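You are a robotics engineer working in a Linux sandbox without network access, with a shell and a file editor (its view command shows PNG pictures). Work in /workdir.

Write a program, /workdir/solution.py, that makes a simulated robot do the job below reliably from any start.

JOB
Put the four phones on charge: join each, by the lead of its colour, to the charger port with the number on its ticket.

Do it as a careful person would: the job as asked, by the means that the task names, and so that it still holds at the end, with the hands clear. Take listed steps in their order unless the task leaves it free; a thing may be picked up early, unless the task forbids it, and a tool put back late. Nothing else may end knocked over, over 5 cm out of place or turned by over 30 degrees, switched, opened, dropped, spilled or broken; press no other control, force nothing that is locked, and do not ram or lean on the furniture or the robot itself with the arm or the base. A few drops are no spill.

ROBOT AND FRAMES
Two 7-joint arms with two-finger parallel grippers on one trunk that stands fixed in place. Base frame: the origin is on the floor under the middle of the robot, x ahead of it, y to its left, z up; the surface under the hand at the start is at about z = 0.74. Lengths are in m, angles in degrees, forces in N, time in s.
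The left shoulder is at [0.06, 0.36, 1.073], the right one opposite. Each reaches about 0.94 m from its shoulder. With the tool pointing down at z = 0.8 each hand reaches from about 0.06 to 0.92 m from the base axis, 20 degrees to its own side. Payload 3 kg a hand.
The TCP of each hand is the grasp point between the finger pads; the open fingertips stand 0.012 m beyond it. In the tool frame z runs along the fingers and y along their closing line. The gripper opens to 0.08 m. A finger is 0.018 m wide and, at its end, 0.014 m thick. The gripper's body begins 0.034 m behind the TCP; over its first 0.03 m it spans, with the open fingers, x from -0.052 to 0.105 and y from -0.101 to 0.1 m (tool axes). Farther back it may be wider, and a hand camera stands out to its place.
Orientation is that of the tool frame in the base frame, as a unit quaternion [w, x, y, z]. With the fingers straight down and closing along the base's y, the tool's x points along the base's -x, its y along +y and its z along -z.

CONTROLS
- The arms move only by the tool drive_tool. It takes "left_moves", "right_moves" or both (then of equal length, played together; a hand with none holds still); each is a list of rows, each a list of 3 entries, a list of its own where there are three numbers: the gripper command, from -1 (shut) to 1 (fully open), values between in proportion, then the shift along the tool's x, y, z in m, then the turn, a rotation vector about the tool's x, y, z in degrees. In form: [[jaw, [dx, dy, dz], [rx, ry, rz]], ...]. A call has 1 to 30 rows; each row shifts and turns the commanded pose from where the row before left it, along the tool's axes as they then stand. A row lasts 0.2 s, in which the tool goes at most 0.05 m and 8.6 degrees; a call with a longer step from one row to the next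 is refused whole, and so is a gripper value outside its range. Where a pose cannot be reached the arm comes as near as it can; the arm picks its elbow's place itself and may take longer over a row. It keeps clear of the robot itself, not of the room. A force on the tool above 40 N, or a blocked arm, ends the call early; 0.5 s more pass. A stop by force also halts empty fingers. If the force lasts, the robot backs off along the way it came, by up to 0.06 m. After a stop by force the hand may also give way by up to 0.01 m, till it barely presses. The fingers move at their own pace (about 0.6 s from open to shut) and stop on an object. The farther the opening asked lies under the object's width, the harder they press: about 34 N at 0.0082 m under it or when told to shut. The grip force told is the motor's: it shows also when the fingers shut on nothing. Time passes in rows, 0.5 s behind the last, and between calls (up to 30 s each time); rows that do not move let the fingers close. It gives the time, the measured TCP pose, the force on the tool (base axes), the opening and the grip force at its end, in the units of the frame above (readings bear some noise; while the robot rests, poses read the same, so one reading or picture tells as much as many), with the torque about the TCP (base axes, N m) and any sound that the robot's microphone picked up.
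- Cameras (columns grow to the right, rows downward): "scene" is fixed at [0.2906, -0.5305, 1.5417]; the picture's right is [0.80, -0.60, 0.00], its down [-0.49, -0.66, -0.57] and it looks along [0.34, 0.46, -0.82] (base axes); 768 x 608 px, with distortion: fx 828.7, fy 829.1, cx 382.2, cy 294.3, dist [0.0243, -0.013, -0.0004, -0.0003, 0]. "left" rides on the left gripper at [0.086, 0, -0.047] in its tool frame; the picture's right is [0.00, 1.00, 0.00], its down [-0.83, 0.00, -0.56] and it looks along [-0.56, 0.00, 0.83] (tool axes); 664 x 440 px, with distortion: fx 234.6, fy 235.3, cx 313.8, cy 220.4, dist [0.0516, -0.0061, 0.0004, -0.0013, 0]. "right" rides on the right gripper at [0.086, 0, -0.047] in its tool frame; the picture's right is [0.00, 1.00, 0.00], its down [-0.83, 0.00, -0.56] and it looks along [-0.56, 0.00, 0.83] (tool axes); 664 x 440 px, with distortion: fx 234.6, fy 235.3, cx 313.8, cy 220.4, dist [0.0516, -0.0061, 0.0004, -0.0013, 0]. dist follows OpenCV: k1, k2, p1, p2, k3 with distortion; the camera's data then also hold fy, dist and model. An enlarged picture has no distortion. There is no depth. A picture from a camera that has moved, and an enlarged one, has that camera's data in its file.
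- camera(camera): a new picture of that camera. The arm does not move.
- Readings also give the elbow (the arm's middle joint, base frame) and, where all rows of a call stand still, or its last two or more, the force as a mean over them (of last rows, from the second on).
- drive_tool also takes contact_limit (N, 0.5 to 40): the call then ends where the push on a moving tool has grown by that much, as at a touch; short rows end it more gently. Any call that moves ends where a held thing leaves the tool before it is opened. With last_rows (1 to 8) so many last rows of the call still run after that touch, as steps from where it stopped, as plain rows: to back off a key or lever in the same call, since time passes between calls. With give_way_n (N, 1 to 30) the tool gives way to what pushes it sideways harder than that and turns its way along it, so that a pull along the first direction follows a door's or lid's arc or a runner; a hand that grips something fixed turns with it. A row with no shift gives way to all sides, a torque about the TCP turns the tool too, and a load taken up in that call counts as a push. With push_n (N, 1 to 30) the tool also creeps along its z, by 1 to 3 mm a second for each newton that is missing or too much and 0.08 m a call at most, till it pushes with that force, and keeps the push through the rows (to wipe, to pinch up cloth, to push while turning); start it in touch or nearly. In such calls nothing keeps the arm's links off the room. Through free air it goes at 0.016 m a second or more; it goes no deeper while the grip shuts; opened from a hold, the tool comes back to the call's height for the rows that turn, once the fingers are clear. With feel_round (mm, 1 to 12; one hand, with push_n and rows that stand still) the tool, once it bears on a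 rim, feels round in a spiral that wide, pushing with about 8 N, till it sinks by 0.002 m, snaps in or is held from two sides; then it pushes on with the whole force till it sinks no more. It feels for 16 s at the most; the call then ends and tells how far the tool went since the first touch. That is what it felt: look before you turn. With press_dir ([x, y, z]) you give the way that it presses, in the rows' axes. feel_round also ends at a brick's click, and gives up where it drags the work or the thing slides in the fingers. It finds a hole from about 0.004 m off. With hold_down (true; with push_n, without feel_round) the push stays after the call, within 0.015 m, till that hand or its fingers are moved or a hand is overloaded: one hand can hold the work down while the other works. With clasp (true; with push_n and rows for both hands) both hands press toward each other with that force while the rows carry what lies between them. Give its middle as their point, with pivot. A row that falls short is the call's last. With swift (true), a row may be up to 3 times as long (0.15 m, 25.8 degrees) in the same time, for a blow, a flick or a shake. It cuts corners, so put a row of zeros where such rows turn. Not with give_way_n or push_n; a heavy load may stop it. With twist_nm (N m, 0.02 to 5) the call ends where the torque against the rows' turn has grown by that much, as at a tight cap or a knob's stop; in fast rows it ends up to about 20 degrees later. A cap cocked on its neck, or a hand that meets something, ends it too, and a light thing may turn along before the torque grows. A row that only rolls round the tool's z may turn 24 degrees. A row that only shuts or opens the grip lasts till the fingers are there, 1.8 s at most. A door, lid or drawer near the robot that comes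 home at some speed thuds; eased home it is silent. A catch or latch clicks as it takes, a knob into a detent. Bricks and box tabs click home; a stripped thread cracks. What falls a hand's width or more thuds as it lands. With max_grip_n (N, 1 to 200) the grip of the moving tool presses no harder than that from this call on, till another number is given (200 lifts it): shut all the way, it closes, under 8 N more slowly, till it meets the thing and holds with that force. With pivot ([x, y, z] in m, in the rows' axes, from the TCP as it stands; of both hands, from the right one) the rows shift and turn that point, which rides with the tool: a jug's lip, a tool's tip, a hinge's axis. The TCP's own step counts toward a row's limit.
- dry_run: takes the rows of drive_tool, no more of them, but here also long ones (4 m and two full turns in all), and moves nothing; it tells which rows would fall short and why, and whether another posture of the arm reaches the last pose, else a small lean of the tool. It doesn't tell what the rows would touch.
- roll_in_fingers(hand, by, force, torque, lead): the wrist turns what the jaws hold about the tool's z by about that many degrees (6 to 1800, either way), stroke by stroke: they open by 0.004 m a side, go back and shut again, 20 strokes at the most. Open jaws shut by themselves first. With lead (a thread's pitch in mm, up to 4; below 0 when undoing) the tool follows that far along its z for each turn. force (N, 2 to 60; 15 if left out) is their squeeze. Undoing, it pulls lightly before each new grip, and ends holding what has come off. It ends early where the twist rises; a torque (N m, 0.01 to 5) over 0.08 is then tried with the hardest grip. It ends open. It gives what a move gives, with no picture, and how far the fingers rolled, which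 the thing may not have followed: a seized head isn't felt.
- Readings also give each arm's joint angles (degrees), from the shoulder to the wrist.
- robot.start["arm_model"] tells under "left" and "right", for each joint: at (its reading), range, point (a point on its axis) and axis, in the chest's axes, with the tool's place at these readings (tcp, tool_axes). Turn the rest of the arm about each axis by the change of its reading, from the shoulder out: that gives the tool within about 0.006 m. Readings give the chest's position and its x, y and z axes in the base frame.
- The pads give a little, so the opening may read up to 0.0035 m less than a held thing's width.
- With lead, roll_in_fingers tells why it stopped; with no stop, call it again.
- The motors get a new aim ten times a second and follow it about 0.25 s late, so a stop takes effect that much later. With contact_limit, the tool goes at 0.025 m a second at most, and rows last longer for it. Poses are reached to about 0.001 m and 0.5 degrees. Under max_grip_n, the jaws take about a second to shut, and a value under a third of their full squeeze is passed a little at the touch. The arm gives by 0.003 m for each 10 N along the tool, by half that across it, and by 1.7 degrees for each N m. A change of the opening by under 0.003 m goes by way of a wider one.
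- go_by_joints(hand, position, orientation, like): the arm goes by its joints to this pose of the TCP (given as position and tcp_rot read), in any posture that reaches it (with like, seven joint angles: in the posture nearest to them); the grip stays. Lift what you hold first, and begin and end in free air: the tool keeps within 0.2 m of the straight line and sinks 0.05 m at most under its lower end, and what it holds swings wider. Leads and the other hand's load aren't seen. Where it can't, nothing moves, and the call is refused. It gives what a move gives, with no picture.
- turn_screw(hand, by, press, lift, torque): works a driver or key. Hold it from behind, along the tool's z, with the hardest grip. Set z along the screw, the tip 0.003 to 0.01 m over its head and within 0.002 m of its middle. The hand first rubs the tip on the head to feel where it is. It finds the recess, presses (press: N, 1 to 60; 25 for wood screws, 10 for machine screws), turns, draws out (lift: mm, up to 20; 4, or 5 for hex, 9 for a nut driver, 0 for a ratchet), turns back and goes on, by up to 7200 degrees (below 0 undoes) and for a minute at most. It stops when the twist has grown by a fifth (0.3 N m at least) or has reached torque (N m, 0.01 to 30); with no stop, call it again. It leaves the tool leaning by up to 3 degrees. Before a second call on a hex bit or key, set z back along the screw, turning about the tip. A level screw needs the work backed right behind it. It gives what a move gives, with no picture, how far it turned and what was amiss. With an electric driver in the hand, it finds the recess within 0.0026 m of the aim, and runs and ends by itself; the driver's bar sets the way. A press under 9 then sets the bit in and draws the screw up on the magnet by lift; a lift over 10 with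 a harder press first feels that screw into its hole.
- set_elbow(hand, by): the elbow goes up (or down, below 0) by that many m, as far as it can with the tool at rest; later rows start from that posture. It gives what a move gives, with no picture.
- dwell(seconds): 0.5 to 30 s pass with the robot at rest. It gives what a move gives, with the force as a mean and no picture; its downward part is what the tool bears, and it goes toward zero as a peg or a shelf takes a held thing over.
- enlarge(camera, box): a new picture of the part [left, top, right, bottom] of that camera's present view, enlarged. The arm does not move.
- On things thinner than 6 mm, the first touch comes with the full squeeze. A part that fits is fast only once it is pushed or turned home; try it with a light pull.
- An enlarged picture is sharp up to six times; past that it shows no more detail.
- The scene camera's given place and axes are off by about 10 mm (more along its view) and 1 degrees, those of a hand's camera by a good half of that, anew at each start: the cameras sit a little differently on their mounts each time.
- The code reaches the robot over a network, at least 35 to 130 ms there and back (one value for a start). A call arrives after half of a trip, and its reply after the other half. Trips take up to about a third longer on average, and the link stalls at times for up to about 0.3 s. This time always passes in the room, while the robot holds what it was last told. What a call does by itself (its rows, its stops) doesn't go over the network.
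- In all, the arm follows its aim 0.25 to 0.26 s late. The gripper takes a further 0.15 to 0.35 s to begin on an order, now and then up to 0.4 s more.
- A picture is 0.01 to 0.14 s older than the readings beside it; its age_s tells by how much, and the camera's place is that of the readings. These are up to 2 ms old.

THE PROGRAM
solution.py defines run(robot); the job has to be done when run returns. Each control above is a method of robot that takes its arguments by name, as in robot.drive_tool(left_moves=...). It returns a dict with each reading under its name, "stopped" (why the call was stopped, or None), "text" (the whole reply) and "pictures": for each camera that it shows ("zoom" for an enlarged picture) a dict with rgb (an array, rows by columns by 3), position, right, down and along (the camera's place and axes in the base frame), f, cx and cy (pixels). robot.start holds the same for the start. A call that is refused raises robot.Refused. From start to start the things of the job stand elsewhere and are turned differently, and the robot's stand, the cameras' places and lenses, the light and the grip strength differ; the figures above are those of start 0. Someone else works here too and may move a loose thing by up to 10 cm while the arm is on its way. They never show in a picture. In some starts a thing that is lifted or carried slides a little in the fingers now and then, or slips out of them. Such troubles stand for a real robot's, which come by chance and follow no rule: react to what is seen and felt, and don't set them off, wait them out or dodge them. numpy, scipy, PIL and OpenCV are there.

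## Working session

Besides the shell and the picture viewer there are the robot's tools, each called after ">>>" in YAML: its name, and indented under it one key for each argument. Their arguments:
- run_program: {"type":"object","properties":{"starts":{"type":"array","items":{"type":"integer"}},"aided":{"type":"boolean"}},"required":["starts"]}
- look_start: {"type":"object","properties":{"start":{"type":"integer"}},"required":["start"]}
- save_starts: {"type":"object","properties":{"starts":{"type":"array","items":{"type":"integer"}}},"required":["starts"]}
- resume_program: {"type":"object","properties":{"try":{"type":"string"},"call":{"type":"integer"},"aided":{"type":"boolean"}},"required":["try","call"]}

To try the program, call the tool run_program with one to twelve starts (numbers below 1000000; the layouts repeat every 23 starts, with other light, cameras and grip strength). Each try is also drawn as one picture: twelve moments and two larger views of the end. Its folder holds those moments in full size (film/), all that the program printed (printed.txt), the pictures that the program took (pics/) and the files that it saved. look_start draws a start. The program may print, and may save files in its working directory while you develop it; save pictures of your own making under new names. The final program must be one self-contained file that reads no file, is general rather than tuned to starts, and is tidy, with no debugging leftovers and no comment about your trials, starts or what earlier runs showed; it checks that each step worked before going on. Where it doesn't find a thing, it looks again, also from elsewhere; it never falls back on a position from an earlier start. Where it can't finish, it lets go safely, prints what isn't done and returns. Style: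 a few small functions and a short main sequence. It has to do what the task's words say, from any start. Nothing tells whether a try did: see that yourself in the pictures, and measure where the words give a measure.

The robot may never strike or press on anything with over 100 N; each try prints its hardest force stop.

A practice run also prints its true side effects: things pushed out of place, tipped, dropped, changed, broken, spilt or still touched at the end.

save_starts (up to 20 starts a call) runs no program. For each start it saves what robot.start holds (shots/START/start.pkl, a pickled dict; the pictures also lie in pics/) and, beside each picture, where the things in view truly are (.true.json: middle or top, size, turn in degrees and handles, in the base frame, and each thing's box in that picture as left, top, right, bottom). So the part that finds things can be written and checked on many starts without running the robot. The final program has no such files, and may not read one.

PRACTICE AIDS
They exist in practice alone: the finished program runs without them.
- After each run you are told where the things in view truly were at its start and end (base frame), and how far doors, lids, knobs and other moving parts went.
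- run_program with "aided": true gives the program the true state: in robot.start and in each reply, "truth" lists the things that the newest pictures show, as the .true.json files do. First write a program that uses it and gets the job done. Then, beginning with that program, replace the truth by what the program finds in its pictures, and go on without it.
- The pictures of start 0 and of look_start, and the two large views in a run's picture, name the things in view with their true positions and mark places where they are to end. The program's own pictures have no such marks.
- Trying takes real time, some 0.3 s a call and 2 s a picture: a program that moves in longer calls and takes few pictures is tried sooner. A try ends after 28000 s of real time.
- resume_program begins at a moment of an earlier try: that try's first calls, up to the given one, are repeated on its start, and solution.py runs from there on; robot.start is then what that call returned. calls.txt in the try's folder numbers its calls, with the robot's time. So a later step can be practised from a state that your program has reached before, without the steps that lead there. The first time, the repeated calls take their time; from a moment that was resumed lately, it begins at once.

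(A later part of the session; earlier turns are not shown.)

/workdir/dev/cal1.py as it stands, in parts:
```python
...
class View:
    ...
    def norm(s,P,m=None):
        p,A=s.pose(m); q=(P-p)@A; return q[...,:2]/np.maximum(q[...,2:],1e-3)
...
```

```bash
cd /workdir; mkdir -p src; cat > src/a_head.py <<'E'
"""Join each phone, by the lead of its colour, to the charger port named on its ticket.

Lengths are in metres, angles in degrees and forces in newtons, in the robot's base frame.
"""
from dataclasses import dataclass, field
from itertools import combinations, product

import cv2
import numpy as np
from scipy.optimize import least_squares, linear_sum_assignment
from scipy.spatial.transform import Rotation

HUES = {"red": 4, "yellow": 48, "green": 133, "blue": 222}
TABLE_Z = 0.74
PORT_HEIGHT, PHONE_HEIGHT, CHARGER_HEIGHT = 0.046, 0.0525, 0.085
PORT_SPACING = 0.036
PITCH = 10  # forward lean of the fingers: it adds reach and keeps the hand clear of the charger
UP = np.array([0.0, 0.0, 1.0])


class Trouble(Exception):
    """A step did not work; the text says how."""


def heading(yaw):
    return np.array([np.cos(np.radians(yaw)), np.sin(np.radians(yaw)), 0.0])


def tool_axes(yaw, pitch, roll=0.0):
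    """Fingers down, swung forward by pitch and sideways by roll, the whole turned by yaw."""
    return Rotation.from_euler("ZXY", [yaw, roll, 180 - pitch], degrees=True).as_matrix()


def grid(origin, step_down, step_right, shape):
    """Points of a plane, laid out like the pixels of a picture."""
    rows, columns = np.mgrid[:shape[0], :shape[1]]
    return origin + rows[..., None] * np.asarray(step_down) + columns[..., None] * np.asarray(step_right)


def best_match(image, template):
    """Score and sub-pixel (row, column) of the template's middle where it fits best."""
    score = cv2.matchTemplate(image, template, cv2.TM_CCOEFF_NORMED)
    r, c = np.unravel_index(score.argmax(), score.shape)
    if not (0 < r < score.shape[0] - 1 and 0 < c < score.shape[1] - 1):
        return 0.0, None
    before, after = score[[r - 1, r], [c, c - 1]], score[[r + 1, r], [c, c + 1]]
    shift = (after - before) / (2 * (2 * score[r, c] - before - after) + 1e-9)
    return float(score[r, c]), np.array([r, c]) + shift + (np.array(template.shape) - 1) / 2


E
cat > src/b_view.py <<'E'
# ---------------------------------------------------------------- cameras and arms

class View:
    """A picture from a hand's camera, with the geometry to map places onto it."""

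    def __init__(self, picture, hand, enlarged=False):
        self.hand = hand
        self.rgb = picture["rgb"].astype(np.float32)
        self.focal = np.array([picture["f"], picture.get("fy", picture["f"])])
        self.centre = np.array([picture["cx"], picture["cy"]])
        self.dist = np.asarray(picture.get("dist", np.zeros(5)), float)
        self.given_place = np.asarray(picture["position"], float)
        self.given_axes = Rotation.from_matrix(np.transpose([picture[k] for k in ("right", "down", "along")]))
        self.clear = np.ones(self.rgb.shape[:2], np.float32)
        if not enlarged:
            self.clear[int(self.centre[1] + 0.28 * self.focal[1]):] = 0  # the fingers show there

    def pose(self, mount=None):
        """True place and axes of the camera; mount is its shift and turn from the given ones."""
        mount = self.hand.mount if mount is None else mount
        axes = self.given_axes * Rotation.from_rotvec(mount[3:6])
        return self.given_place + self.given_axes.apply(mount[:3]), axes.as_matrix()

    def bearings(self, points, mount=None):
        place, axes = self.pose(mount)
        local = (points - place) @ axes
        return local / np.maximum(local[..., 2:], 1e-3)

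    def pixels(self, points):
        x, y, _ = np.moveaxis(self.bearings(points), -1, 0)
        k1, k2, p1, p2, k3 = self.dist
        r2 = np.minimum(x * x + y * y, 4.0)
        gain = 1 + r2 * (k1 + r2 * (k2 + r2 * k3))
        bent = [x * gain + 2 * p1 * x * y + p2 * (r2 + 2 * x * x), y * gain + p1 * (r2 + 2 * y * y) + 2 * p2 * x * y]
        return np.stack(bent, -1) * self.focal + self.centre

    def sample(self, points, *images):
        """The images' values at a grid of places."""
        where = self.pixels(points).astype(np.float32)
        return [cv2.remap(image, where, None, cv2.INTER_LINEAR) for image in images]

    def on_level(self, bearings, z, mount=None):
        place, axes = self.pose(mount)
        rays = bearings @ axes.T
        return place + rays * (z - place[2]) / rays[..., 2:]

    def colours(self):
        """For each lead colour, how strongly (0 to 1) each pixel shows it."""
        hue, saturation, value = cv2.split(cv2.cvtColor(self.rgb / self.hand.grey, cv2.COLOR_RGB2HSV))
        vivid = np.clip(saturation * value / (value + 0.04) / 0.6, 0, 1)
        near = {name: abs((hue - own + 180) % 360 - 180) for name, own in HUES.items()}
        reach = {"red": 16, "yellow": 16, "green": 45, "blue": 45}
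        return {name: vivid * np.clip((reach[name] - near[name]) / 5, 0, 1) for name in HUES}


class Hand:
    """One arm with its gripper and camera."""

    def __init__(self, robot, name):
        self.robot, self.name = robot, name
        self.side = 1 if name == "left" else -1
        self.shoulder = np.array([0.06, 0.36 * self.side, 1.073])
        self.mount, self.grey, self.table = np.zeros(6), np.ones(3, np.float32), TABLE_Z
        self.angles, self.jaw = np.array([0.0, 0.0, 0.0]), 1.0
        self.read(robot.start)

    def read(self, reply):
        self.position = np.array(reply[self.name + "_position"], float)
        self.axes = Rotation.from_quat(np.roll(reply[self.name + "_tcp_rot"], -1)).as_matrix()
        self.force = np.array(reply[self.name + "_force"], float)
        self.opening = reply[self.name + "_grip_width"]
        return reply

    def spare_reach(self, position, angles):
        """How far the arm is from being stretched out at that pose."""
        fingers = tool_axes(*angles)[:, 2]
        span = position - 0.207 * fingers - self.shoulder
        along = span @ fingers
        return 0.719 - np.hypot(along, np.sqrt(span @ span - along ** 2) - 0.088)

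    def within_reach(self, position, angles):
        """The position, drawn toward the shoulder as far as the arm needs."""
        position = np.array(position, float)
        inward = (self.shoulder - position) * [1, 1, 0]
        while self.spare_reach(position, angles) < 0.02:
            position += 0.005 * inward / np.linalg.norm(inward)
        return position

    def drive(self, rows, **options):
        for first in range(0, len(rows), 30):
            reply = self.read(self.robot.drive_tool(**{self.name + "_moves": rows[first:first + 30]}, **options))
            if reply["stopped"]:
                break
        return reply

    def move(self, position, angles=None, step=0.04, **options):
        """Go in a straight line; angles are yaw, pitch and roll."""
        angles = self.angles if angles is None else np.array(angles, float)
        shift, turn = position - self.position, angles - self.angles
        count = int(max(np.linalg.norm(shift) / step, np.abs(turn).sum() / 7)) + 1
        rows, axes = [], self.axes
        for k in range(1, count + 1):
            ahead = tool_axes(*(self.angles + turn * k / count))
            rotation = Rotation.from_matrix(axes.T @ ahead).as_rotvec(degrees=True)
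            rows.append([self.jaw, (shift @ axes / count).tolist(), rotation.tolist()])
            axes = ahead
        reply = self.drive(rows, **options)
        yaw, roll, lean = Rotation.from_matrix(self.axes @ tool_axes(0, 0).T).as_euler("ZXY", degrees=True)
        done = np.array([yaw + 360 * round(((self.angles[0] + angles[0]) / 2 - yaw) / 360), -lean, roll])
        self.angles = done if reply["stopped"] else angles
        return reply

    def settle(self, position, tolerance=0.0007):
        """Correct the position until the readings agree with it."""
        for _ in range(5):
            miss = position - self.position
            if np.abs(miss).max() < tolerance:
                break
            self.move(self.position + 0.75 * miss)

    def grip(self, opening):
        self.jaw = opening / 0.04 - 1
        self.drive([[self.jaw, [0, 0, 0], [0, 0, 0]]])

    def look(self, box=None):
        self.read(self.robot.dwell(seconds=0.5))
        if box is None:
            return View(self.robot.camera(camera=self.name)["pictures"][self.name], self)
        return View(self.robot.enlarge(camera=self.name, box=box)["pictures"]["zoom"], self, enlarged=True)

    def look_from(self, position, angles):
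        self.move(self.within_reach(position, angles), angles)
        return self.look()

    def park(self):
        self.move(np.array([0.5, 0.43 * self.side, 1.0]), (0, 0, 0))


E
cat > src/c_rack.py <<'E'
# ---------------------------------------------------------------- camera calibration

def table_patches(view, points):
    """The table's grain seen from above, and where nothing covers it."""
    balanced = view.rgb / view.hand.grey
    tint = cv2.blur(np.ptp(balanced, axis=2) / (balanced.max(2) + 0.07), (3, 3))
    grain, bare = view.sample(points, np.log(balanced.mean(2) + 0.07), view.clear * (tint < 0.17))
    grain = cv2.GaussianBlur(grain, (0, 0), 0.8) - cv2.GaussianBlur(grain, (0, 0), 3)
    return grain, cv2.erode((bare > 0.99).astype(np.uint8), np.ones((29, 29)), borderValue=0)


def match_table(views, points, search):
    """Bearings of the same spots of the table in pairs of views."""
    maps, half, matches = [table_patches(view, points) for view in views], 12, []
    edge = half + search
    for (a, (grain_a, bare_a)), (b, (grain_b, bare_b)) in combinations(zip(views, maps), 2):
        pairs = []
        for r, c in product(range(edge, points.shape[0] - edge, 16), range(edge, points.shape[1] - edge, 16)):
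            if bare_a[r, c] and bare_b[r, c]:
                score, at = best_match(grain_b[r - edge:r + edge + 1, c - edge:c + edge + 1],
                                       grain_a[r - half:r + half + 1, c - half:c + half + 1])
                if score > 0.72:
                    pairs.append([points[r, c], points[r, c] + np.append(at - edge, 0) * 0.001])
        if pairs:
            pairs = np.array(pairs)
            matches.append((a, a.bearings(pairs[:, 0]), b, b.bearings(pairs[:, 1])))
    return matches


def calibrate(hand, views, front):
    """Find the camera's true mounting and the table's height, such that all views agree."""
    def misfit(x):
        gaps = [(a.on_level(p, x[6], x) - b.on_level(q, x[6], x))[:, :2].ravel() for a, p, b, q in matches]
        return 1000 * np.concatenate(gaps)

    for search, scale in ((16, 1.0), (5, 0.3), (3, 0.2)):
        points = grid(np.array([front[0] - 0.24, front[1] - 0.27, hand.table]), [0.001, 0, 0], [0, 0.001, 0], (245, 540))
        matches = match_table(views, points, search)
        if len(matches) < len(views):
            raise Trouble(f"the {hand.name} camera shows too little of the table")
        fit = least_squares(misfit, np.append(hand.mount, hand.table), loss="soft_l1", f_scale=scale, x_scale=0.005)
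        fit = least_squares(misfit, fit.x, loss="cauchy", f_scale=scale, x_scale=0.005)
        hand.mount, hand.table = fit.x[:6], fit.x[6]
    note("calibrated", hand.name, len(fit.fun), np.median(abs(fit.fun)), hand.mount[:3] * 1000, np.degrees(hand.mount[3:]), hand.table)
    if np.median(abs(fit.fun)) > 0.5:
        raise Trouble(f"the {hand.name} camera's views disagree")


# ---------------------------------------------------------------- phones, charger and tickets

@dataclass
class Rack:
    """The row of phones with the charger among them."""
    middle: np.ndarray  # middle of the line of the charger's ports
    yaw: float  # direction in which plugs go in
    phones: dict  # colour -> place of the phone's port

    @property
    def inward(self):
        return heading(self.yaw)

    @property
    def left(self):
        return heading(self.yaw + 90)

    def local(self, points):
        """Depth behind the ports' face and distance to the left of the charger's middle."""
        return (points - self.middle) @ self.inward, (points - self.middle) @ self.left

    def face(self, middle, half_width, half_height, pixel):
        """An upright picture grid on the ports' face."""
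        shape = (2 * round(half_height / pixel) + 1, 2 * round(half_width / pixel) + 1)
        corner = middle + pixel * (shape[0] // 2 * UP + shape[1] // 2 * self.left)
        return grid(corner, -pixel * UP, -pixel * self.left, shape)


def find_phone(views, colour):
    """The place of a phone's port, from its coloured frame round a dark screen with a white ticket."""
    points = grid(np.array([0.6, -0.55, TABLE_Z + PHONE_HEIGHT]), [0.002, 0, 0], [0, 0.002, 0], (200, 550))
    frame, screen, ticket = np.zeros((3, 42, 39), np.float32)
    frame[:3, 4:-4] = frame[4:, :3] = frame[4:, -3:] = 1
    screen[4:-2, 4:7] = screen[4:-2, -7:-4] = screen[33:, 4:-4] = 1
    ticket[8:29, 9:14] = ticket[8:29, -14:-9] = 1
    best, place = 0.3, None
    for view in views:
        light = (view.rgb / view.hand.grey).min(2)
        layers = view.sample(points, view.colours()[colour], np.clip(1.6 - 2 * light, 0, 1), np.clip(light, 0, 1))
        score = np.prod([cv2.matchTemplate(layer, part / part.sum(), cv2.TM_CCORR)
                         for layer, part in zip(layers, (frame, screen, ticket))], axis=0)
        r, c = np.unravel_index(score.argmax(), score.shape)
        if score[r, c] > best:
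            best, place = score[r, c], points[r, c + 19] + (PORT_HEIGHT - PHONE_HEIGHT) * UP
    note("phone", colour, best, place)
    if place is None:
        raise Trouble(f"the {colour} phone is not to be seen")
    return place


def line_yaw(points):
    """The direction square to a row of points."""
    points = np.array(points)
    return -np.degrees(np.arctan(np.polyfit(points[:, 1], points[:, 0], 1)[0]))


def find_rack(views):
    """The phones, and the charger in the widest gap between them."""
    phones = {colour: find_phone(views, colour) for colour in HUES}
    row = np.array(sorted(phones.values(), key=lambda place: place[1]))
    gap = np.diff(row[:, 1]).argmax()
    return Rack(row[gap:gap + 2].mean(0), line_yaw(row), phones)


def sight_port(view, rack, guess, width, height, search):
    """Where a dark opening of that size shows on the face near the guess, or None."""
    pixel, margin = 0.00025, 0.002
    points = rack.face(guess, width / 2 + margin + search, height / 2 + margin + search, pixel)
    bright, clear = view.sample(points, view.rgb.max(2), view.clear)
    towards = guess - view.pose()[0]
    if clear.min() < 0.99 or towards @ rack.inward < 0.5 * np.linalg.norm(towards):
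        return None
    hole = np.zeros((2 * round(height / 2 / pixel) + 1, 2 * round(width / 2 / pixel) + 1), np.float32)
    template = cv2.GaussianBlur(np.pad(hole, round(margin / pixel), constant_values=1), (0, 0), 2.5)
    score, at = best_match(bright, template)
    return points[0, 0] - pixel * (at[0] * UP + at[1] * rack.left) if score > 0.75 else None


def locate_port(views, rack, guess, width, height):
    """A port's place where the lines of sight from several views meet, or None."""
    for search in (0.009, 0.002):
        sights = [(view.pose()[0], sight_port(view, rack, guess, width, height, search)) for view in views]
        sights = [(eye, (spot - eye) / np.linalg.norm(spot - eye)) for eye, spot in sights if spot is not None]
        if len(sights) < 2:
            return None
        eyes, rays = np.moveaxis(sights, 1, 0)
        fit = least_squares(lambda x: np.append(np.cross(x - eyes, rays), 0.02 * (x - guess)), guess,
                            loss="soft_l1", f_scale=0.0003, x_scale=0.001, gtol=None)
        guess = fit.x
    note("  port", guess, len(sights), np.abs(fit.fun).max() * 1000)
    return guess


def locate_ports(views, rack):
    """All ports that these views show: the phones' by colour, the charger's by place from the left."""
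    ports = {colour: locate_port(views, rack, place, 0.009, 0.004) for colour, place in rack.phones.items()}
    for slot in range(4):
        ports[slot] = locate_port(views, rack, rack.middle + (1.5 - slot) * PORT_SPACING * rack.left, 0.0135, 0.0055)
    return {name: place for name, place in ports.items() if place is not None}


def glyph(picture):
    """The digit in the middle of an upright picture, scaled to a standard size, or None."""
    _, ink = cv2.threshold(np.clip(picture, 0, 255).astype(np.uint8), 0, 1, cv2.THRESH_BINARY_INV | cv2.THRESH_OTSU)
    count, labels, stats, _ = cv2.connectedComponentsWithStats(ink)
    inner = [k for k in range(1, count) if stats[k, 0] > 0 and stats[k, 0] + stats[k, 2] < ink.shape[1]]
    if not inner:
        return None
    k = max(inner, key=lambda k: stats[k, 4])
    left, top, width, height = stats[k, :4]
    scale = 48 / height
    shift = [[scale, 0, 20 - scale * (left + width / 2)], [0, scale, 4 - scale * top]]
    digit = cv2.GaussianBlur(cv2.warpAffine((labels == k).astype(np.float32), np.array(shift), (40, 56)), (0, 0), 1.5)
    return (digit - digit.mean()) / digit.std()


def glyphs(views, points):
    """The digit on a grid of places, from each view that shows all of it."""
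    samples = [view.sample(points, view.rgb.mean(2), view.clear) for view in views]
    digits = [glyph(picture) for picture, clear in samples if clear.min() > 0.99]
    return [digit for digit in digits if digit is not None]


def read_tickets(views, rack):
    """For each phone, the charger port whose printed number looks like the one on its ticket."""
    labels = [glyphs(views, rack.face(rack.middle + (1.5 - slot) * PORT_SPACING * rack.left + 0.0215 * UP,
                                      0.014, 0.0155, 0.0004)) for slot in range(4)]
    likeness = np.zeros((4, 4))
    for row, (colour, port) in enumerate(rack.phones.items()):
        corner = port + 0.063 * rack.inward + 0.021 * rack.left + (PHONE_HEIGHT - PORT_HEIGHT) * UP
        ticket = glyphs(views, grid(corner, -0.0005 * rack.inward, -0.0005 * rack.left, (104, 85)))
        if not ticket or not all(labels):
            raise Trouble(f"the {colour} phone's ticket or the charger's numbers can't be seen")
        likeness[row] = [np.median([np.mean(a * b) for a, b in product(ticket, label)]) for label in labels]
    rows, slots = linear_sum_assignment(-likeness)
    note("tickets", list(rack.phones), slots, likeness)
    if likeness[rows, slots].min() < 0.75:
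        raise Trouble("the tickets can't be read")
    return dict(zip(rack.phones, slots.tolist()))


def overview(hand, aside):
    """A view of the whole work place; it also tells what grey looks like to this camera."""
    view = hand.look_from([0.6 + aside, (0.17 + aside) * hand.side, 1.0], (0, 15, 0))
    points = grid(np.array([0.58, -0.25, TABLE_Z]), [0.005, 0, 0], [0, 0.005, 0], (30, 100))
    rgb, clear = view.sample(points, view.rgb, view.clear)
    hand.grey = np.median(rgb[clear > 0.99], axis=0)
    return view


def study_half(hand, rack, aside):
    """Look at this hand's half of the rack from several poses, and calibrate its camera on them."""
    poses = [(-0.08, 0.20, 0.17, -45, 10, 0), (-0.05, 0.20, 0.12, 0, 10, 0), (-0.10, 0.17, 0.15, 0, 0, 20),
             (-0.07, 0.12, 0.13, 0, 22, 0), (-0.10, 0.12, 0.14, 0, -10, 0), (-0.10, 0.06, 0.15, 0, 5, -20),
             (-0.05, 0.04, 0.12, 0, 10, 0), (-0.07, 0.06, 0.16, 45, 10, 0)]
    views = []
    for depth, out, height, yaw, pitch, roll in poses:
        place = rack.middle + (depth + aside / 2) * rack.inward + (out + aside) * hand.side * rack.left
        views.append(hand.look_from([*place[:2], TABLE_Z + height], (rack.yaw + yaw * hand.side, pitch, -roll * hand.side)))
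    hand.park()
    calibrate(hand, views, rack.middle + 0.12 * hand.side * rack.left)
    return views


def study_rack(hands, aside):
    """Find the rack, each hand's ports in it, and which charger port each phone is to have."""
    wide_views = [overview(hand, aside) for hand in hands]
    for hand in hands:
        hand.park()
    rack = find_rack(wide_views)
    close_views = [study_half(hand, rack, aside) for hand in hands]
    rack = find_rack(wide_views)
    for hand, views in zip(hands, close_views):
        hand.ports = locate_ports(views, rack)
    ports = {name: [hand.ports[name] for hand in hands if name in hand.ports] for name in (*HUES, *range(4))}
    if not all(ports.values()):
        raise Trouble("not all ports are to be seen")
    ports = {name: np.mean(places, axis=0) for name, places in ports.items()}
    rack = Rack(np.mean([ports[slot] for slot in range(4)], axis=0), line_yaw(list(ports.values())),
                {colour: ports[colour] for colour in HUES})
    note("rack", rack.middle, rack.yaw, {n: (hands[0].ports[n] - hands[1].ports[n]) * 1000 for n in ports if all(n in h.ports for h in hands)})
    return rack, read_tickets(wide_views + sum(close_views, []), rack)


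E
cat > dev/hook.py <<'E'
import pickle as _pk, os as _os, traceback as _tb
np.set_printoptions(suppress=True, precision=4, linewidth=200)
_LOG = [None]; _REC = []; _CLOCK = [0, 0]
def _fmt(a):
    if isinstance(a, (float, np.floating)): return f'{a:.4g}'
    if isinstance(a, dict): return '{' + ', '.join(f'{k}: {_fmt(v)}' for k, v in a.items()) + '}'
    return ' '.join(str(a).split())
def note(*a):
    if _LOG[0]: _LOG[0].write(f'[{_CLOCK[1]} {_CLOCK[0]:.0f}s p{len(_REC)}] ' + ' '.join(_fmt(x) for x in a) + '\n')
    else: print(*[_fmt(x) for x in a])
TRUTH = {}
class _Spy:
    def __init__(s, r): s.r = r; s.start = r.start; s.Refused = r.Refused
    def __getattr__(s, n):
        def f(**kw):
            r = getattr(s.r, n)(**kw); _CLOCK[0] = r.get('clock', _CLOCK[0]); _CLOCK[1] += 1
            for t in r.get('truth', []) or []: TRUTH[t['name']] = t
            for k, p in (r.get('pictures') or {}).items():
                h = _HANDS.get(kw.get('camera'))
                _REC.append(dict(pic=dict(p, rgb=cv2.imencode('.png', p['rgb'])[1]), key=k, side=kw.get('camera'), truth=r.get('truth'), call=_CLOCK[1],
                                 hand=h and {a: getattr(h, a) for a in ('mount', 'grey', 'table', 'position', 'axes', 'opening', 'angles')}))
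            if r.get('stopped') and 'as much as was asked' not in r['stopped']: note('STOPPED', r['stopped'])
            heard = [l for l in r.get('text', '').split('\n') if l.startswith('heard') or 'short' in l or 'reach' in l]
            if heard and heard != ['heard: snap']: note('TEXT', heard)
            return r
        return f
_HANDS = {}; _STATE = {}
_hinit = Hand.__init__
def _hi(s, robot, name): _hinit(s, robot, name); _HANDS[name] = s
Hand.__init__ = _hi
_run = run
def run(robot):
    _LOG[0] = open('log.txt', 'w', buffering=1)
    try: _run(_Spy(robot))
    except Exception: note('CRASH', _tb.format_exc()); raise
    finally: _pk.dump(dict(rec=_REC, state=_STATE), open('rec.pkl', 'wb'))
E
cat > src/z_main.py <<'E'
def run(robot):
    hands = [Hand(robot, "left"), Hand(robot, "right")]
    rack, slots = study_rack(hands, 0)
E
cat > mk.sh <<'E'
cat src/*.py dev/hook.py > solution.py; python3 -c "import ast;ast.parse(open('solution.py').read())"
E
sh mk.sh; df -h /workdir | tail -1
```

```text
/dev/vda        252G  1.7G   80G   3% /
```

>>> run_program:
  starts: [0,19,8]

```text
start 0: the program ran to its end; ended at 73 s after 58 calls; force stops 0; side effects: none; picture: runs/010_start0/film.png
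truly, at the start (base frame, m): red charging lead middle [0.616, 0.138, 0.742]; wide red plug middle [0.699, 0.113, 0.744], turned -126.0 degrees; narrow red plug middle [0.665, 0.067, 0.744], turned -126.0 degrees; yellow charging lead middle [0.597, -0.253, 0.743]; wide yellow plug middle [0.691, -0.257, 0.745], turned -111.0 degrees; narrow yellow plug middle [0.656, -0.311, 0.744], turned -113.0 degrees; blue charging lead middle [0.56, 0.287, 0.741]; wide blue plug middle [0.647, 0.289, 0.744], turned -107.0 degrees; narrow blue plug middle [0.63, 0.236, 0.744], turned -107.0 degrees; green charging lead middle [0.594, -0.161, 0.743]; wide green plug middle [0.632, -0.088, 0.744], turned -53.0 degrees; narrow green plug middle [0.688, -0.13, 0.744], turned -56.0 degrees
truly, at the end (base frame, m): red charging lead middle [0.616, 0.138, 0.742]; wide red plug middle [0.699, 0.113, 0.744], turned -126.0 degrees; narrow red plug middle [0.665, 0.067, 0.744], turned -126.0 degrees; yellow charging lead middle [0.597, -0.253, 0.743]; wide yellow plug middle [0.691, -0.257, 0.745], turned -111.0 degrees; narrow yellow plug middle [0.656, -0.311, 0.744], turned -113.0 degrees; blue charging lead middle [0.56, 0.287, 0.741]; wide blue plug middle [0.647, 0.289, 0.744], turned -107.0 degrees; narrow blue plug middle [0.63, 0.236, 0.744], turned -107.0 degrees; green charging lead middle [0.594, -0.161, 0.743]; wide green plug middle [0.632, -0.088, 0.744], turned -53.0 degrees; narrow green plug middle [0.688, -0.13, 0.744], turned -56.0 degrees

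start 19: the program ran to its end; ended at 73 s after 58 calls; force stops 0; side effects: none; picture: runs/010_start19/film.png
truly, at the start (base frame, m): red charging lead middle [0.587, -0.072, 0.742]; wide red plug middle [0.657, -0.021, 0.744], turned -73.0 degrees; narrow red plug middle [0.673, -0.075, 0.744], turned -73.0 degrees; yellow charging lead middle [0.625, -0.383, 0.742]; wide yellow plug middle [0.718, -0.392, 0.744], turned -122.0 degrees; narrow yellow plug middle [0.689, -0.44, 0.744], turned -122.0 degrees; blue charging lead middle [0.558, 0.153, 0.741]; wide blue plug middle [0.606, 0.225, 0.744], turned -52.0 degrees; narrow blue plug middle [0.64, 0.181, 0.744], turned -52.0 degrees; green charging lead middle [0.615, -0.231, 0.742]; wide green plug middle [0.698, -0.254, 0.744], turned -124.0 degrees; narrow green plug middle [0.667, -0.3, 0.744], turned -124.0 degrees
truly, at the end (base frame, m): red charging lead middle [0.587, -0.072, 0.742]; wide red plug middle [0.657, -0.021, 0.744], turned -73.0 degrees; narrow red plug middle [0.673, -0.075, 0.744], turned -73.0 degrees; yellow charging lead middle [0.625, -0.383, 0.742]; wide yellow plug middle [0.718, -0.392, 0.744], turned -122.0 degrees; narrow yellow plug middle [0.689, -0.44, 0.744], turned -122.0 degrees; blue charging lead middle [0.558, 0.153, 0.741]; wide blue plug middle [0.606, 0.225, 0.744], turned -52.0 degrees; narrow blue plug middle [0.64, 0.181, 0.744], turned -52.0 degrees; green charging lead middle [0.615, -0.231, 0.742]; wide green plug middle [0.698, -0.254, 0.744], turned -124.0 degrees; narrow green plug middle [0.667, -0.3, 0.744], turned -124.0 degrees

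start 8: the program ran to its end; ended at 73 s after 58 calls; force stops 0; side effects: none; picture: runs/010_start8/film.png
truly, at the start (base frame, m): red charging lead middle [0.621, -0.019, 0.742]; wide red plug middle [0.689, 0.035, 0.744], turned -71.0 degrees; narrow red plug middle [0.707, -0.018, 0.744], turned -71.0 degrees; yellow charging lead middle [0.726, -0.391, 0.742]; wide yellow plug middle [0.834, -0.365, 0.744], turned -93.0 degrees; narrow yellow plug middle [0.831, -0.421, 0.744], turned -93.0 degrees; blue charging lead middle [0.635, 0.206, 0.742]; wide blue plug middle [0.703, 0.26, 0.744], turned -70.0 degrees; narrow blue plug middle [0.722, 0.208, 0.744], turned -70.0 degrees; green charging lead middle [0.573, -0.198, 0.742]; wide green plug middle [0.624, -0.128, 0.744], turned -55.0 degrees; narrow green plug middle [0.656, -0.174, 0.744], turned -55.0 degrees
truly, at the end (base frame, m): red charging lead middle [0.621, -0.019, 0.742]; wide red plug middle [0.689, 0.035, 0.744], turned -71.0 degrees; narrow red plug middle [0.707, -0.018, 0.744], turned -71.0 degrees; yellow charging lead middle [0.726, -0.391, 0.742]; wide yellow plug middle [0.834, -0.365, 0.744], turned -93.0 degrees; narrow yellow plug middle [0.831, -0.421, 0.744], turned -93.0 degrees; blue charging lead middle [0.635, 0.206, 0.742]; wide blue plug middle [0.703, 0.26, 0.744], turned -70.0 degrees; narrow blue plug middle [0.722, 0.208, 0.744], turned -70.0 degrees; green charging lead middle [0.573, -0.198, 0.742]; wide green plug middle [0.624, -0.128, 0.744], turned -55.0 degrees; narrow green plug middle [0.656, -0.174, 0.744], turned -55.0 degrees
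```

```bash
cd /workdir; for d in $(ls -d runs/010*); do echo $d; cut -c1-400 $d/log.txt; done
```

```text
runs/010_start0
[8 9s p2] phone red 0.9715 [0.772 0.204 0.786]
[8 9s p2] phone yellow 0.9876 [0.772 0.1 0.786]
[8 9s p2] phone green 0.6501 [ 0.758 -0.286 0.786]
[8 9s p2] phone blue 0.8464 [ 0.758 -0.18 0.786]
[33 39s p10] calibrated left 5846 0.1236 [ 4.2364 -2.9922 -3.5519] [ 0.0888 -0.2749 0.3831] 0.7409
[58 73s p18] calibrated right 5222 0.1482 [-3.8601 2.4718 8.2919] [-0.0343 0.2685 0.0568] 0.7396
[58 73s p18] phone red 0.9631 [0.766 0.206 0.786]
[58 73s p18] phone yellow 0.991 [0.766 0.102 0.786]
[58 73s p18] phone green 0.6329 [ 0.762 -0.286 0.786]
[58 73s p18] phone blue 0.82 [ 0.762 -0.182 0.786]
[58 73s p18] port [0.7596 0.2065 0.7869] 5 0.03605
[58 73s p18] port [0.7598 0.1026 0.7867] 6 0.2086
[58 73s p18] port [0.7599 0.0137 0.7866] 5 0.1438
[58 73s p18] port [ 0.76 -0.0223 0.7865] 5 0.1567
[58 73s p18] port [ 0.7597 -0.0581 0.7867] 4 0.09223
[58 73s p18] port [ 0.7596 -0.094 0.7867] 4 0.1131
[58 73s p18] port [ 0.7593 -0.2872 0.7857] 4 0.173
[58 73s p18] port [ 0.7595 -0.1833 0.7857] 6 0.2372
[58 73s p18] port [0.7594 0.0139 0.7859] 4 0.2024
[58 73s p18] port [ 0.7596 -0.0221 0.7857] 4 0.1979
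[58 73s p18] port [ 0.7595 -0.0582 0.7858] 5 0.165
[58 73s p18] port [ 0.7595 -0.0942 0.7857] 5 0.1605
[58 73s p18] rack [ 0.7596 -0.0402 0.7862] -0.03821 {0: [ 0.4574 -0.1771 0.7185], 1: [ 0.4063 -0.1631 0.8017], 2: [0.2046 0.0406 0.889 ], 3: [0.1254 0.2277 0.9934]}
[58 73s p18] tickets ['red', 'yellow', 'green', 'blue'] [1 2 3 0] [[0.6366 0.9857 0.761 0.5998] [0.6653 0.7681 0.9827 0.7068] [0.7093 0.6048 0.7271 0.9726] [0.9608 0.6422 0.6341 0.6664]]
runs/010_start19
[8 11s p2] phone red 0.9878 [0.77 0.1 0.786]
[8 11s p2] phone yellow 0.974 [ 0.77 -0.008 0.786]
[8 11s p2] phone green 0.632 [ 0.756 -0.386 0.786]
[8 11s p2] phone blue 0.8482 [ 0.756 -0.282 0.786]
[33 41s p10] calibrated left 5858 0.1029 [ 3.6931 -3.4634 10.6046] [-0.0936 0.0768 -0.192 ] 0.7406
[58 73s p18] calibrated right 4196 0.1555 [-2.7365 0.6352 1.9406] [-0.5731 0.411 0.1914] 0.7393
[58 73s p18] phone red 0.9766 [0.766 0.108 0.786]
[58 73s p18] phone yellow 0.9783 [0.764 0.002 0.786]
[58 73s p18] phone green 0.6293 [ 0.762 -0.386 0.786]
[58 73s p18] phone blue 0.8741 [ 0.762 -0.282 0.786]
[58 73s p18] port [0.7596 0.1063 0.7865] 4 0.1138
[58 73s p18] port [0.7595 0.0024 0.7865] 6 0.1548
[58 73s p18] port [ 0.7597 -0.0866 0.7864] 5 0.08151
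[58 73s p18] port [ 0.7597 -0.1226 0.7864] 5 0.06568
[58 73s p18] port [ 0.7595 -0.1585 0.7865] 4 0.056
[58 73s p18] port [ 0.7595 -0.1944 0.7864] 4 0.06072
[58 73s p18] port [ 0.7594 -0.3875 0.7854] 5 0.1548
[58 73s p18] port [ 0.7595 -0.2835 0.7854] 6 0.1368
[58 73s p18] port [ 0.7597 -0.0863 0.7851] 4 0.1418
[58 73s p18] port [ 0.7598 -0.1224 0.7851] 4 0.1785
[58 73s p18] port [ 0.7595 -0.1586 0.7854] 5 0.1911
[58 73s p18] port [ 0.7595 -0.1946 0.7853] 5 0.1807
[58 73s p18] rack [ 0.7596 -0.1405 0.7858] -0.02298 {0: [-0.0128 -0.2627 1.2468], 1: [-0.0874 -0.1672 1.2804], 2: [0.0461 0.0739 1.1444], 3: [0.0061 0.2404 1.1182]}
[58 73s p18] tickets ['red', 'yellow', 'green', 'blue'] [1 2 3 0] [[0.6086 0.9778 0.7563 0.5678] [0.6593 0.744 0.9735 0.6937] [0.7221 0.5957 0.7214 0.9581] [0.9514 0.6293 0.6199 0.6741]]
runs/010_start8
[8 10s p2] phone red 0.8993 [0.768 0.202 0.786]
[8 10s p2] phone yellow 0.892 [0.764 0.098 0.786]
[8 10s p2] phone green 0.5929 [ 0.752 -0.286 0.786]
[8 10s p2] phone blue 0.7352 [ 0.752 -0.184 0.786]
[33 39s p10] calibrated left 4126 0.1492 [ 5.8913 -2.1385 -2.6829] [-0.2267 -0.3052 -0.3156] 0.7406
[58 73s p18] calibrated right 5164 0.1368 [0.7257 3.8791 1.4572] [-0.5577 0.1536 -0.2392] 0.7398
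[58 73s p18] phone red 0.9024 [0.766 0.206 0.786]
[58 73s p18] phone yellow 0.8909 [0.764 0.102 0.786]
[58 73s p18] phone green 0.6232 [ 0.764 -0.286 0.786]
[58 73s p18] phone blue 0.7987 [ 0.762 -0.182 0.786]
[58 73s p18] port [0.7603 0.2072 0.7867] 5 0.3913
[58 73s p18] port [0.76 0.1029 0.7869] 6 0.3436
[58 73s p18] port [0.7598 0.0138 0.7869] 5 0.1167
[58 73s p18] port [ 0.7597 -0.0222 0.7869] 5 0.1165
[58 73s p18] port [ 0.7595 -0.0581 0.7871] 4 0.1154
[58 73s p18] port [ 0.7594 -0.094 0.7872] 4 0.1598
[58 73s p18] port [ 0.7601 -0.2866 0.7859] 5 0.2538
[58 73s p18] port [ 0.7602 -0.1826 0.7857] 6 0.1722
[58 73s p18] port [0.7599 0.0142 0.7857] 4 0.2505
[58 73s p18] port [ 0.7599 -0.0218 0.7858] 5 0.317
[58 73s p18] port [ 0.76 -0.0578 0.7858] 5 0.3112
[58 73s p18] port [ 0.76 -0.0937 0.7858] 5 0.2869
[58 73s p18] rack [ 0.7598 -0.04 0.7864] -0.01169 {0: [-0.184 -0.4129 1.1819], 1: [-0.2018 -0.4247 1.1214], 2: [-0.4822 -0.3724 1.2822], 3: [-0.6289 -0.3015 1.3653]}
[58 73s p18] tickets ['red', 'yellow', 'green', 'blue'] [1 2 3 0] [[0.6259 0.9852 0.7626 0.5967] [0.6644 0.7687 0.9771 0.7121] [0.6905 0.6078 0.7305 0.9704] [0.9653 0.6494 0.6324 0.6493]]
```

```bash
cd /workdir; cat > dev/off.py <<'E'
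import glob,pickle,types,sys,json
exec(''.join(open(f).read() for f in sorted(glob.glob('/workdir/src/*.py')))+open('/workdir/dev/hook.py').read())
def fake(side,**k):
    h=Hand.__new__(Hand); h.name=side; h.side=1 if side=='left' else -1; h.shoulder=np.array([0.06,0.36*h.side,1.073]); h.__dict__.update(k); return h
def load(d):
    R=pickle.load(open(f'{d}/rec.pkl','rb')); V=[]
    for r in R['rec']:
        p=dict(r['pic']); p['rgb']=cv2.imdecode(p['rgb'],1)
        v=View(p,fake(r['side'],**r['hand']),r['key']=='zoom'); v.truth={t['name']:t for t in r['truth'] or []}; v.zoom=r['key']=='zoom'; v.call=r['call']; V.append(v)
    return V,R['state']
def save(im,name='dev/g.png'): cv2.imwrite(name,np.clip(im,0,255).astype(np.uint8)[:,:,::-1] if im.ndim==3 else np.clip(im,0,255).astype(np.uint8))
def tile(ims,cols):
    h=max(i.shape[0] for i in ims); w=max(i.shape[1] for i in ims); M=np.zeros(((len(ims)+cols-1)//cols*h,cols*w,3),np.float32)
    for k,i in enumerate(ims): M[k//cols*h:k//cols*h+i.shape[0],k%cols*w:k%cols*w+i.shape[1]]=i if i.ndim==3 else i[...,None]
    return M
E
cat > dev/dims.py <<'E'
exec(open('dev/off.py').read())
D=pickle.load(open('runs/006_start19/views.pkl','rb'))
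h=fake('right',mount=np.r_[np.array([-2.7365,0.6352,1.9406])/1000,np.radians([-0.5731,0.411,0.1914])],grey=load('runs/010_start19')[0][-1].hand.grey)
Z=[View(d['cam'],h,True) for d in D if 'dist' not in d['cam']]
ball=np.array([p for p in product((-1,-.5,0,.5,1),repeat=3) if max(map(abs,p))==1]); ball/=np.linalg.norm(ball,axis=1,keepdims=True)
a=np.linspace(0,2*np.pi,24,endpoint=False); ring=np.c_[0*a,np.cos(a),np.sin(a)]
def model(d):
    L,W,H,r,bl,r1,r2=d
    body=np.vstack([np.array(s)*([L/2-r,W/2-r,H/2-r])+r*ball for s in product((-1,1),repeat=3)])
    boot=np.vstack([ring*r1+[-L/2,0,0],ring*r2+[-L/2-bl,0,0]])
    return body/1000,boot/1000
def sd(P,pts):
    hl=cv2.convexHull(P.astype(np.float32),returnPoints=False)[:,0]; hl=P[hl]; e=np.roll(hl,-1,0)-hl
    n=np.c_[e[:,1],-e[:,0]]/(np.linalg.norm(e,axis=1,keepdims=True)+1e-9)
    return (pts@n.T-(n*hl).sum(1)).max(1)
def cont(v,c):
    m=(cv2.GaussianBlur(v.colours()[c],(0,0),0.8)>{'green':.6,'red':.72}[c]).astype(np.uint8)
    p=np.vstack(cv2.findContours(m,cv2.RETR_LIST,cv2.CHAIN_APPROX_NONE)[0])[:,0].astype(float)
    return p[(p[:,0]>1)&(p[:,1]>1)&(p[:,0]<m.shape[1]-2)&(p[:,1]<m.shape[0]-2)]
ims=[]
for d0,items in (([24,15.3,8,1.2,10,3.5,2.7],[('green',[0.698,-0.254],-34,[6,7,8]),('red',[0.657,-0.021],17,[2])]),([23,11.7,7.5,1.2,10,3.3,2.7],[('green',[0.667,-0.3],-34,[8]),('red',[0.673,-0.075],17,[2])])):
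    obs=[(k,Z[i],cont(Z[i],c)) for k,(c,_,_,ii) in enumerate(items) for i in ii]
    x0=np.r_[d0,np.ravel([[p[0]*1000,p[1]*1000,y] for _,p,y,_ in items])]
    def parts(x,k,v):
        px,py,yaw=x[7+3*k:10+3*k]; R=Rotation.from_euler('z',yaw,degrees=True)
        return [v.pixels(R.apply(m)+[px/1000,py/1000,0.7393+x[2]/2000]) for m in model(x[:7])]
    def res1(x,k,v,p): return np.minimum(*[sd(P,p) for P in parts(x,k,v)])+0.5
    for gate,fs in ((25,5),(6,1),(3,1)):
        O=[(k,v,p[abs(res1(x0,k,v,p))<gate]) for k,v,p in obs]
        s=least_squares(lambda x:np.concatenate([res1(x,*o) for o in O]),x0,loss='cauchy',f_scale=fs); x0=s.x
    print(x0.round(2),np.median(abs(s.fun)))
    for k,v,p in obs:
        im=v.rgb.copy()
        for P in parts(x0,k,v): cv2.polylines(im,[(cv2.convexHull(P.astype(np.float32))*16).astype(np.int32)],True,(255,255,255),1,8,4)
        ims.append(im)
save(cv2.resize(tile(ims,3),None,fx=.7,fy=.7,interpolation=cv2.INTER_AREA))
E
python3 dev/dims.py
```

```text
[  25.89   15.81    8.39    1.96   21.83    3.82    0.82  698.8  -253.95  -33.81  657.64  -21.34   17.27] 0.2953295701781826
[  23.64   12.11    7.75    1.67   17.72    3.71    1.25  668.06 -300.94  -34.    675.11  -74.75   17.24] 0.3216566533109386
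```

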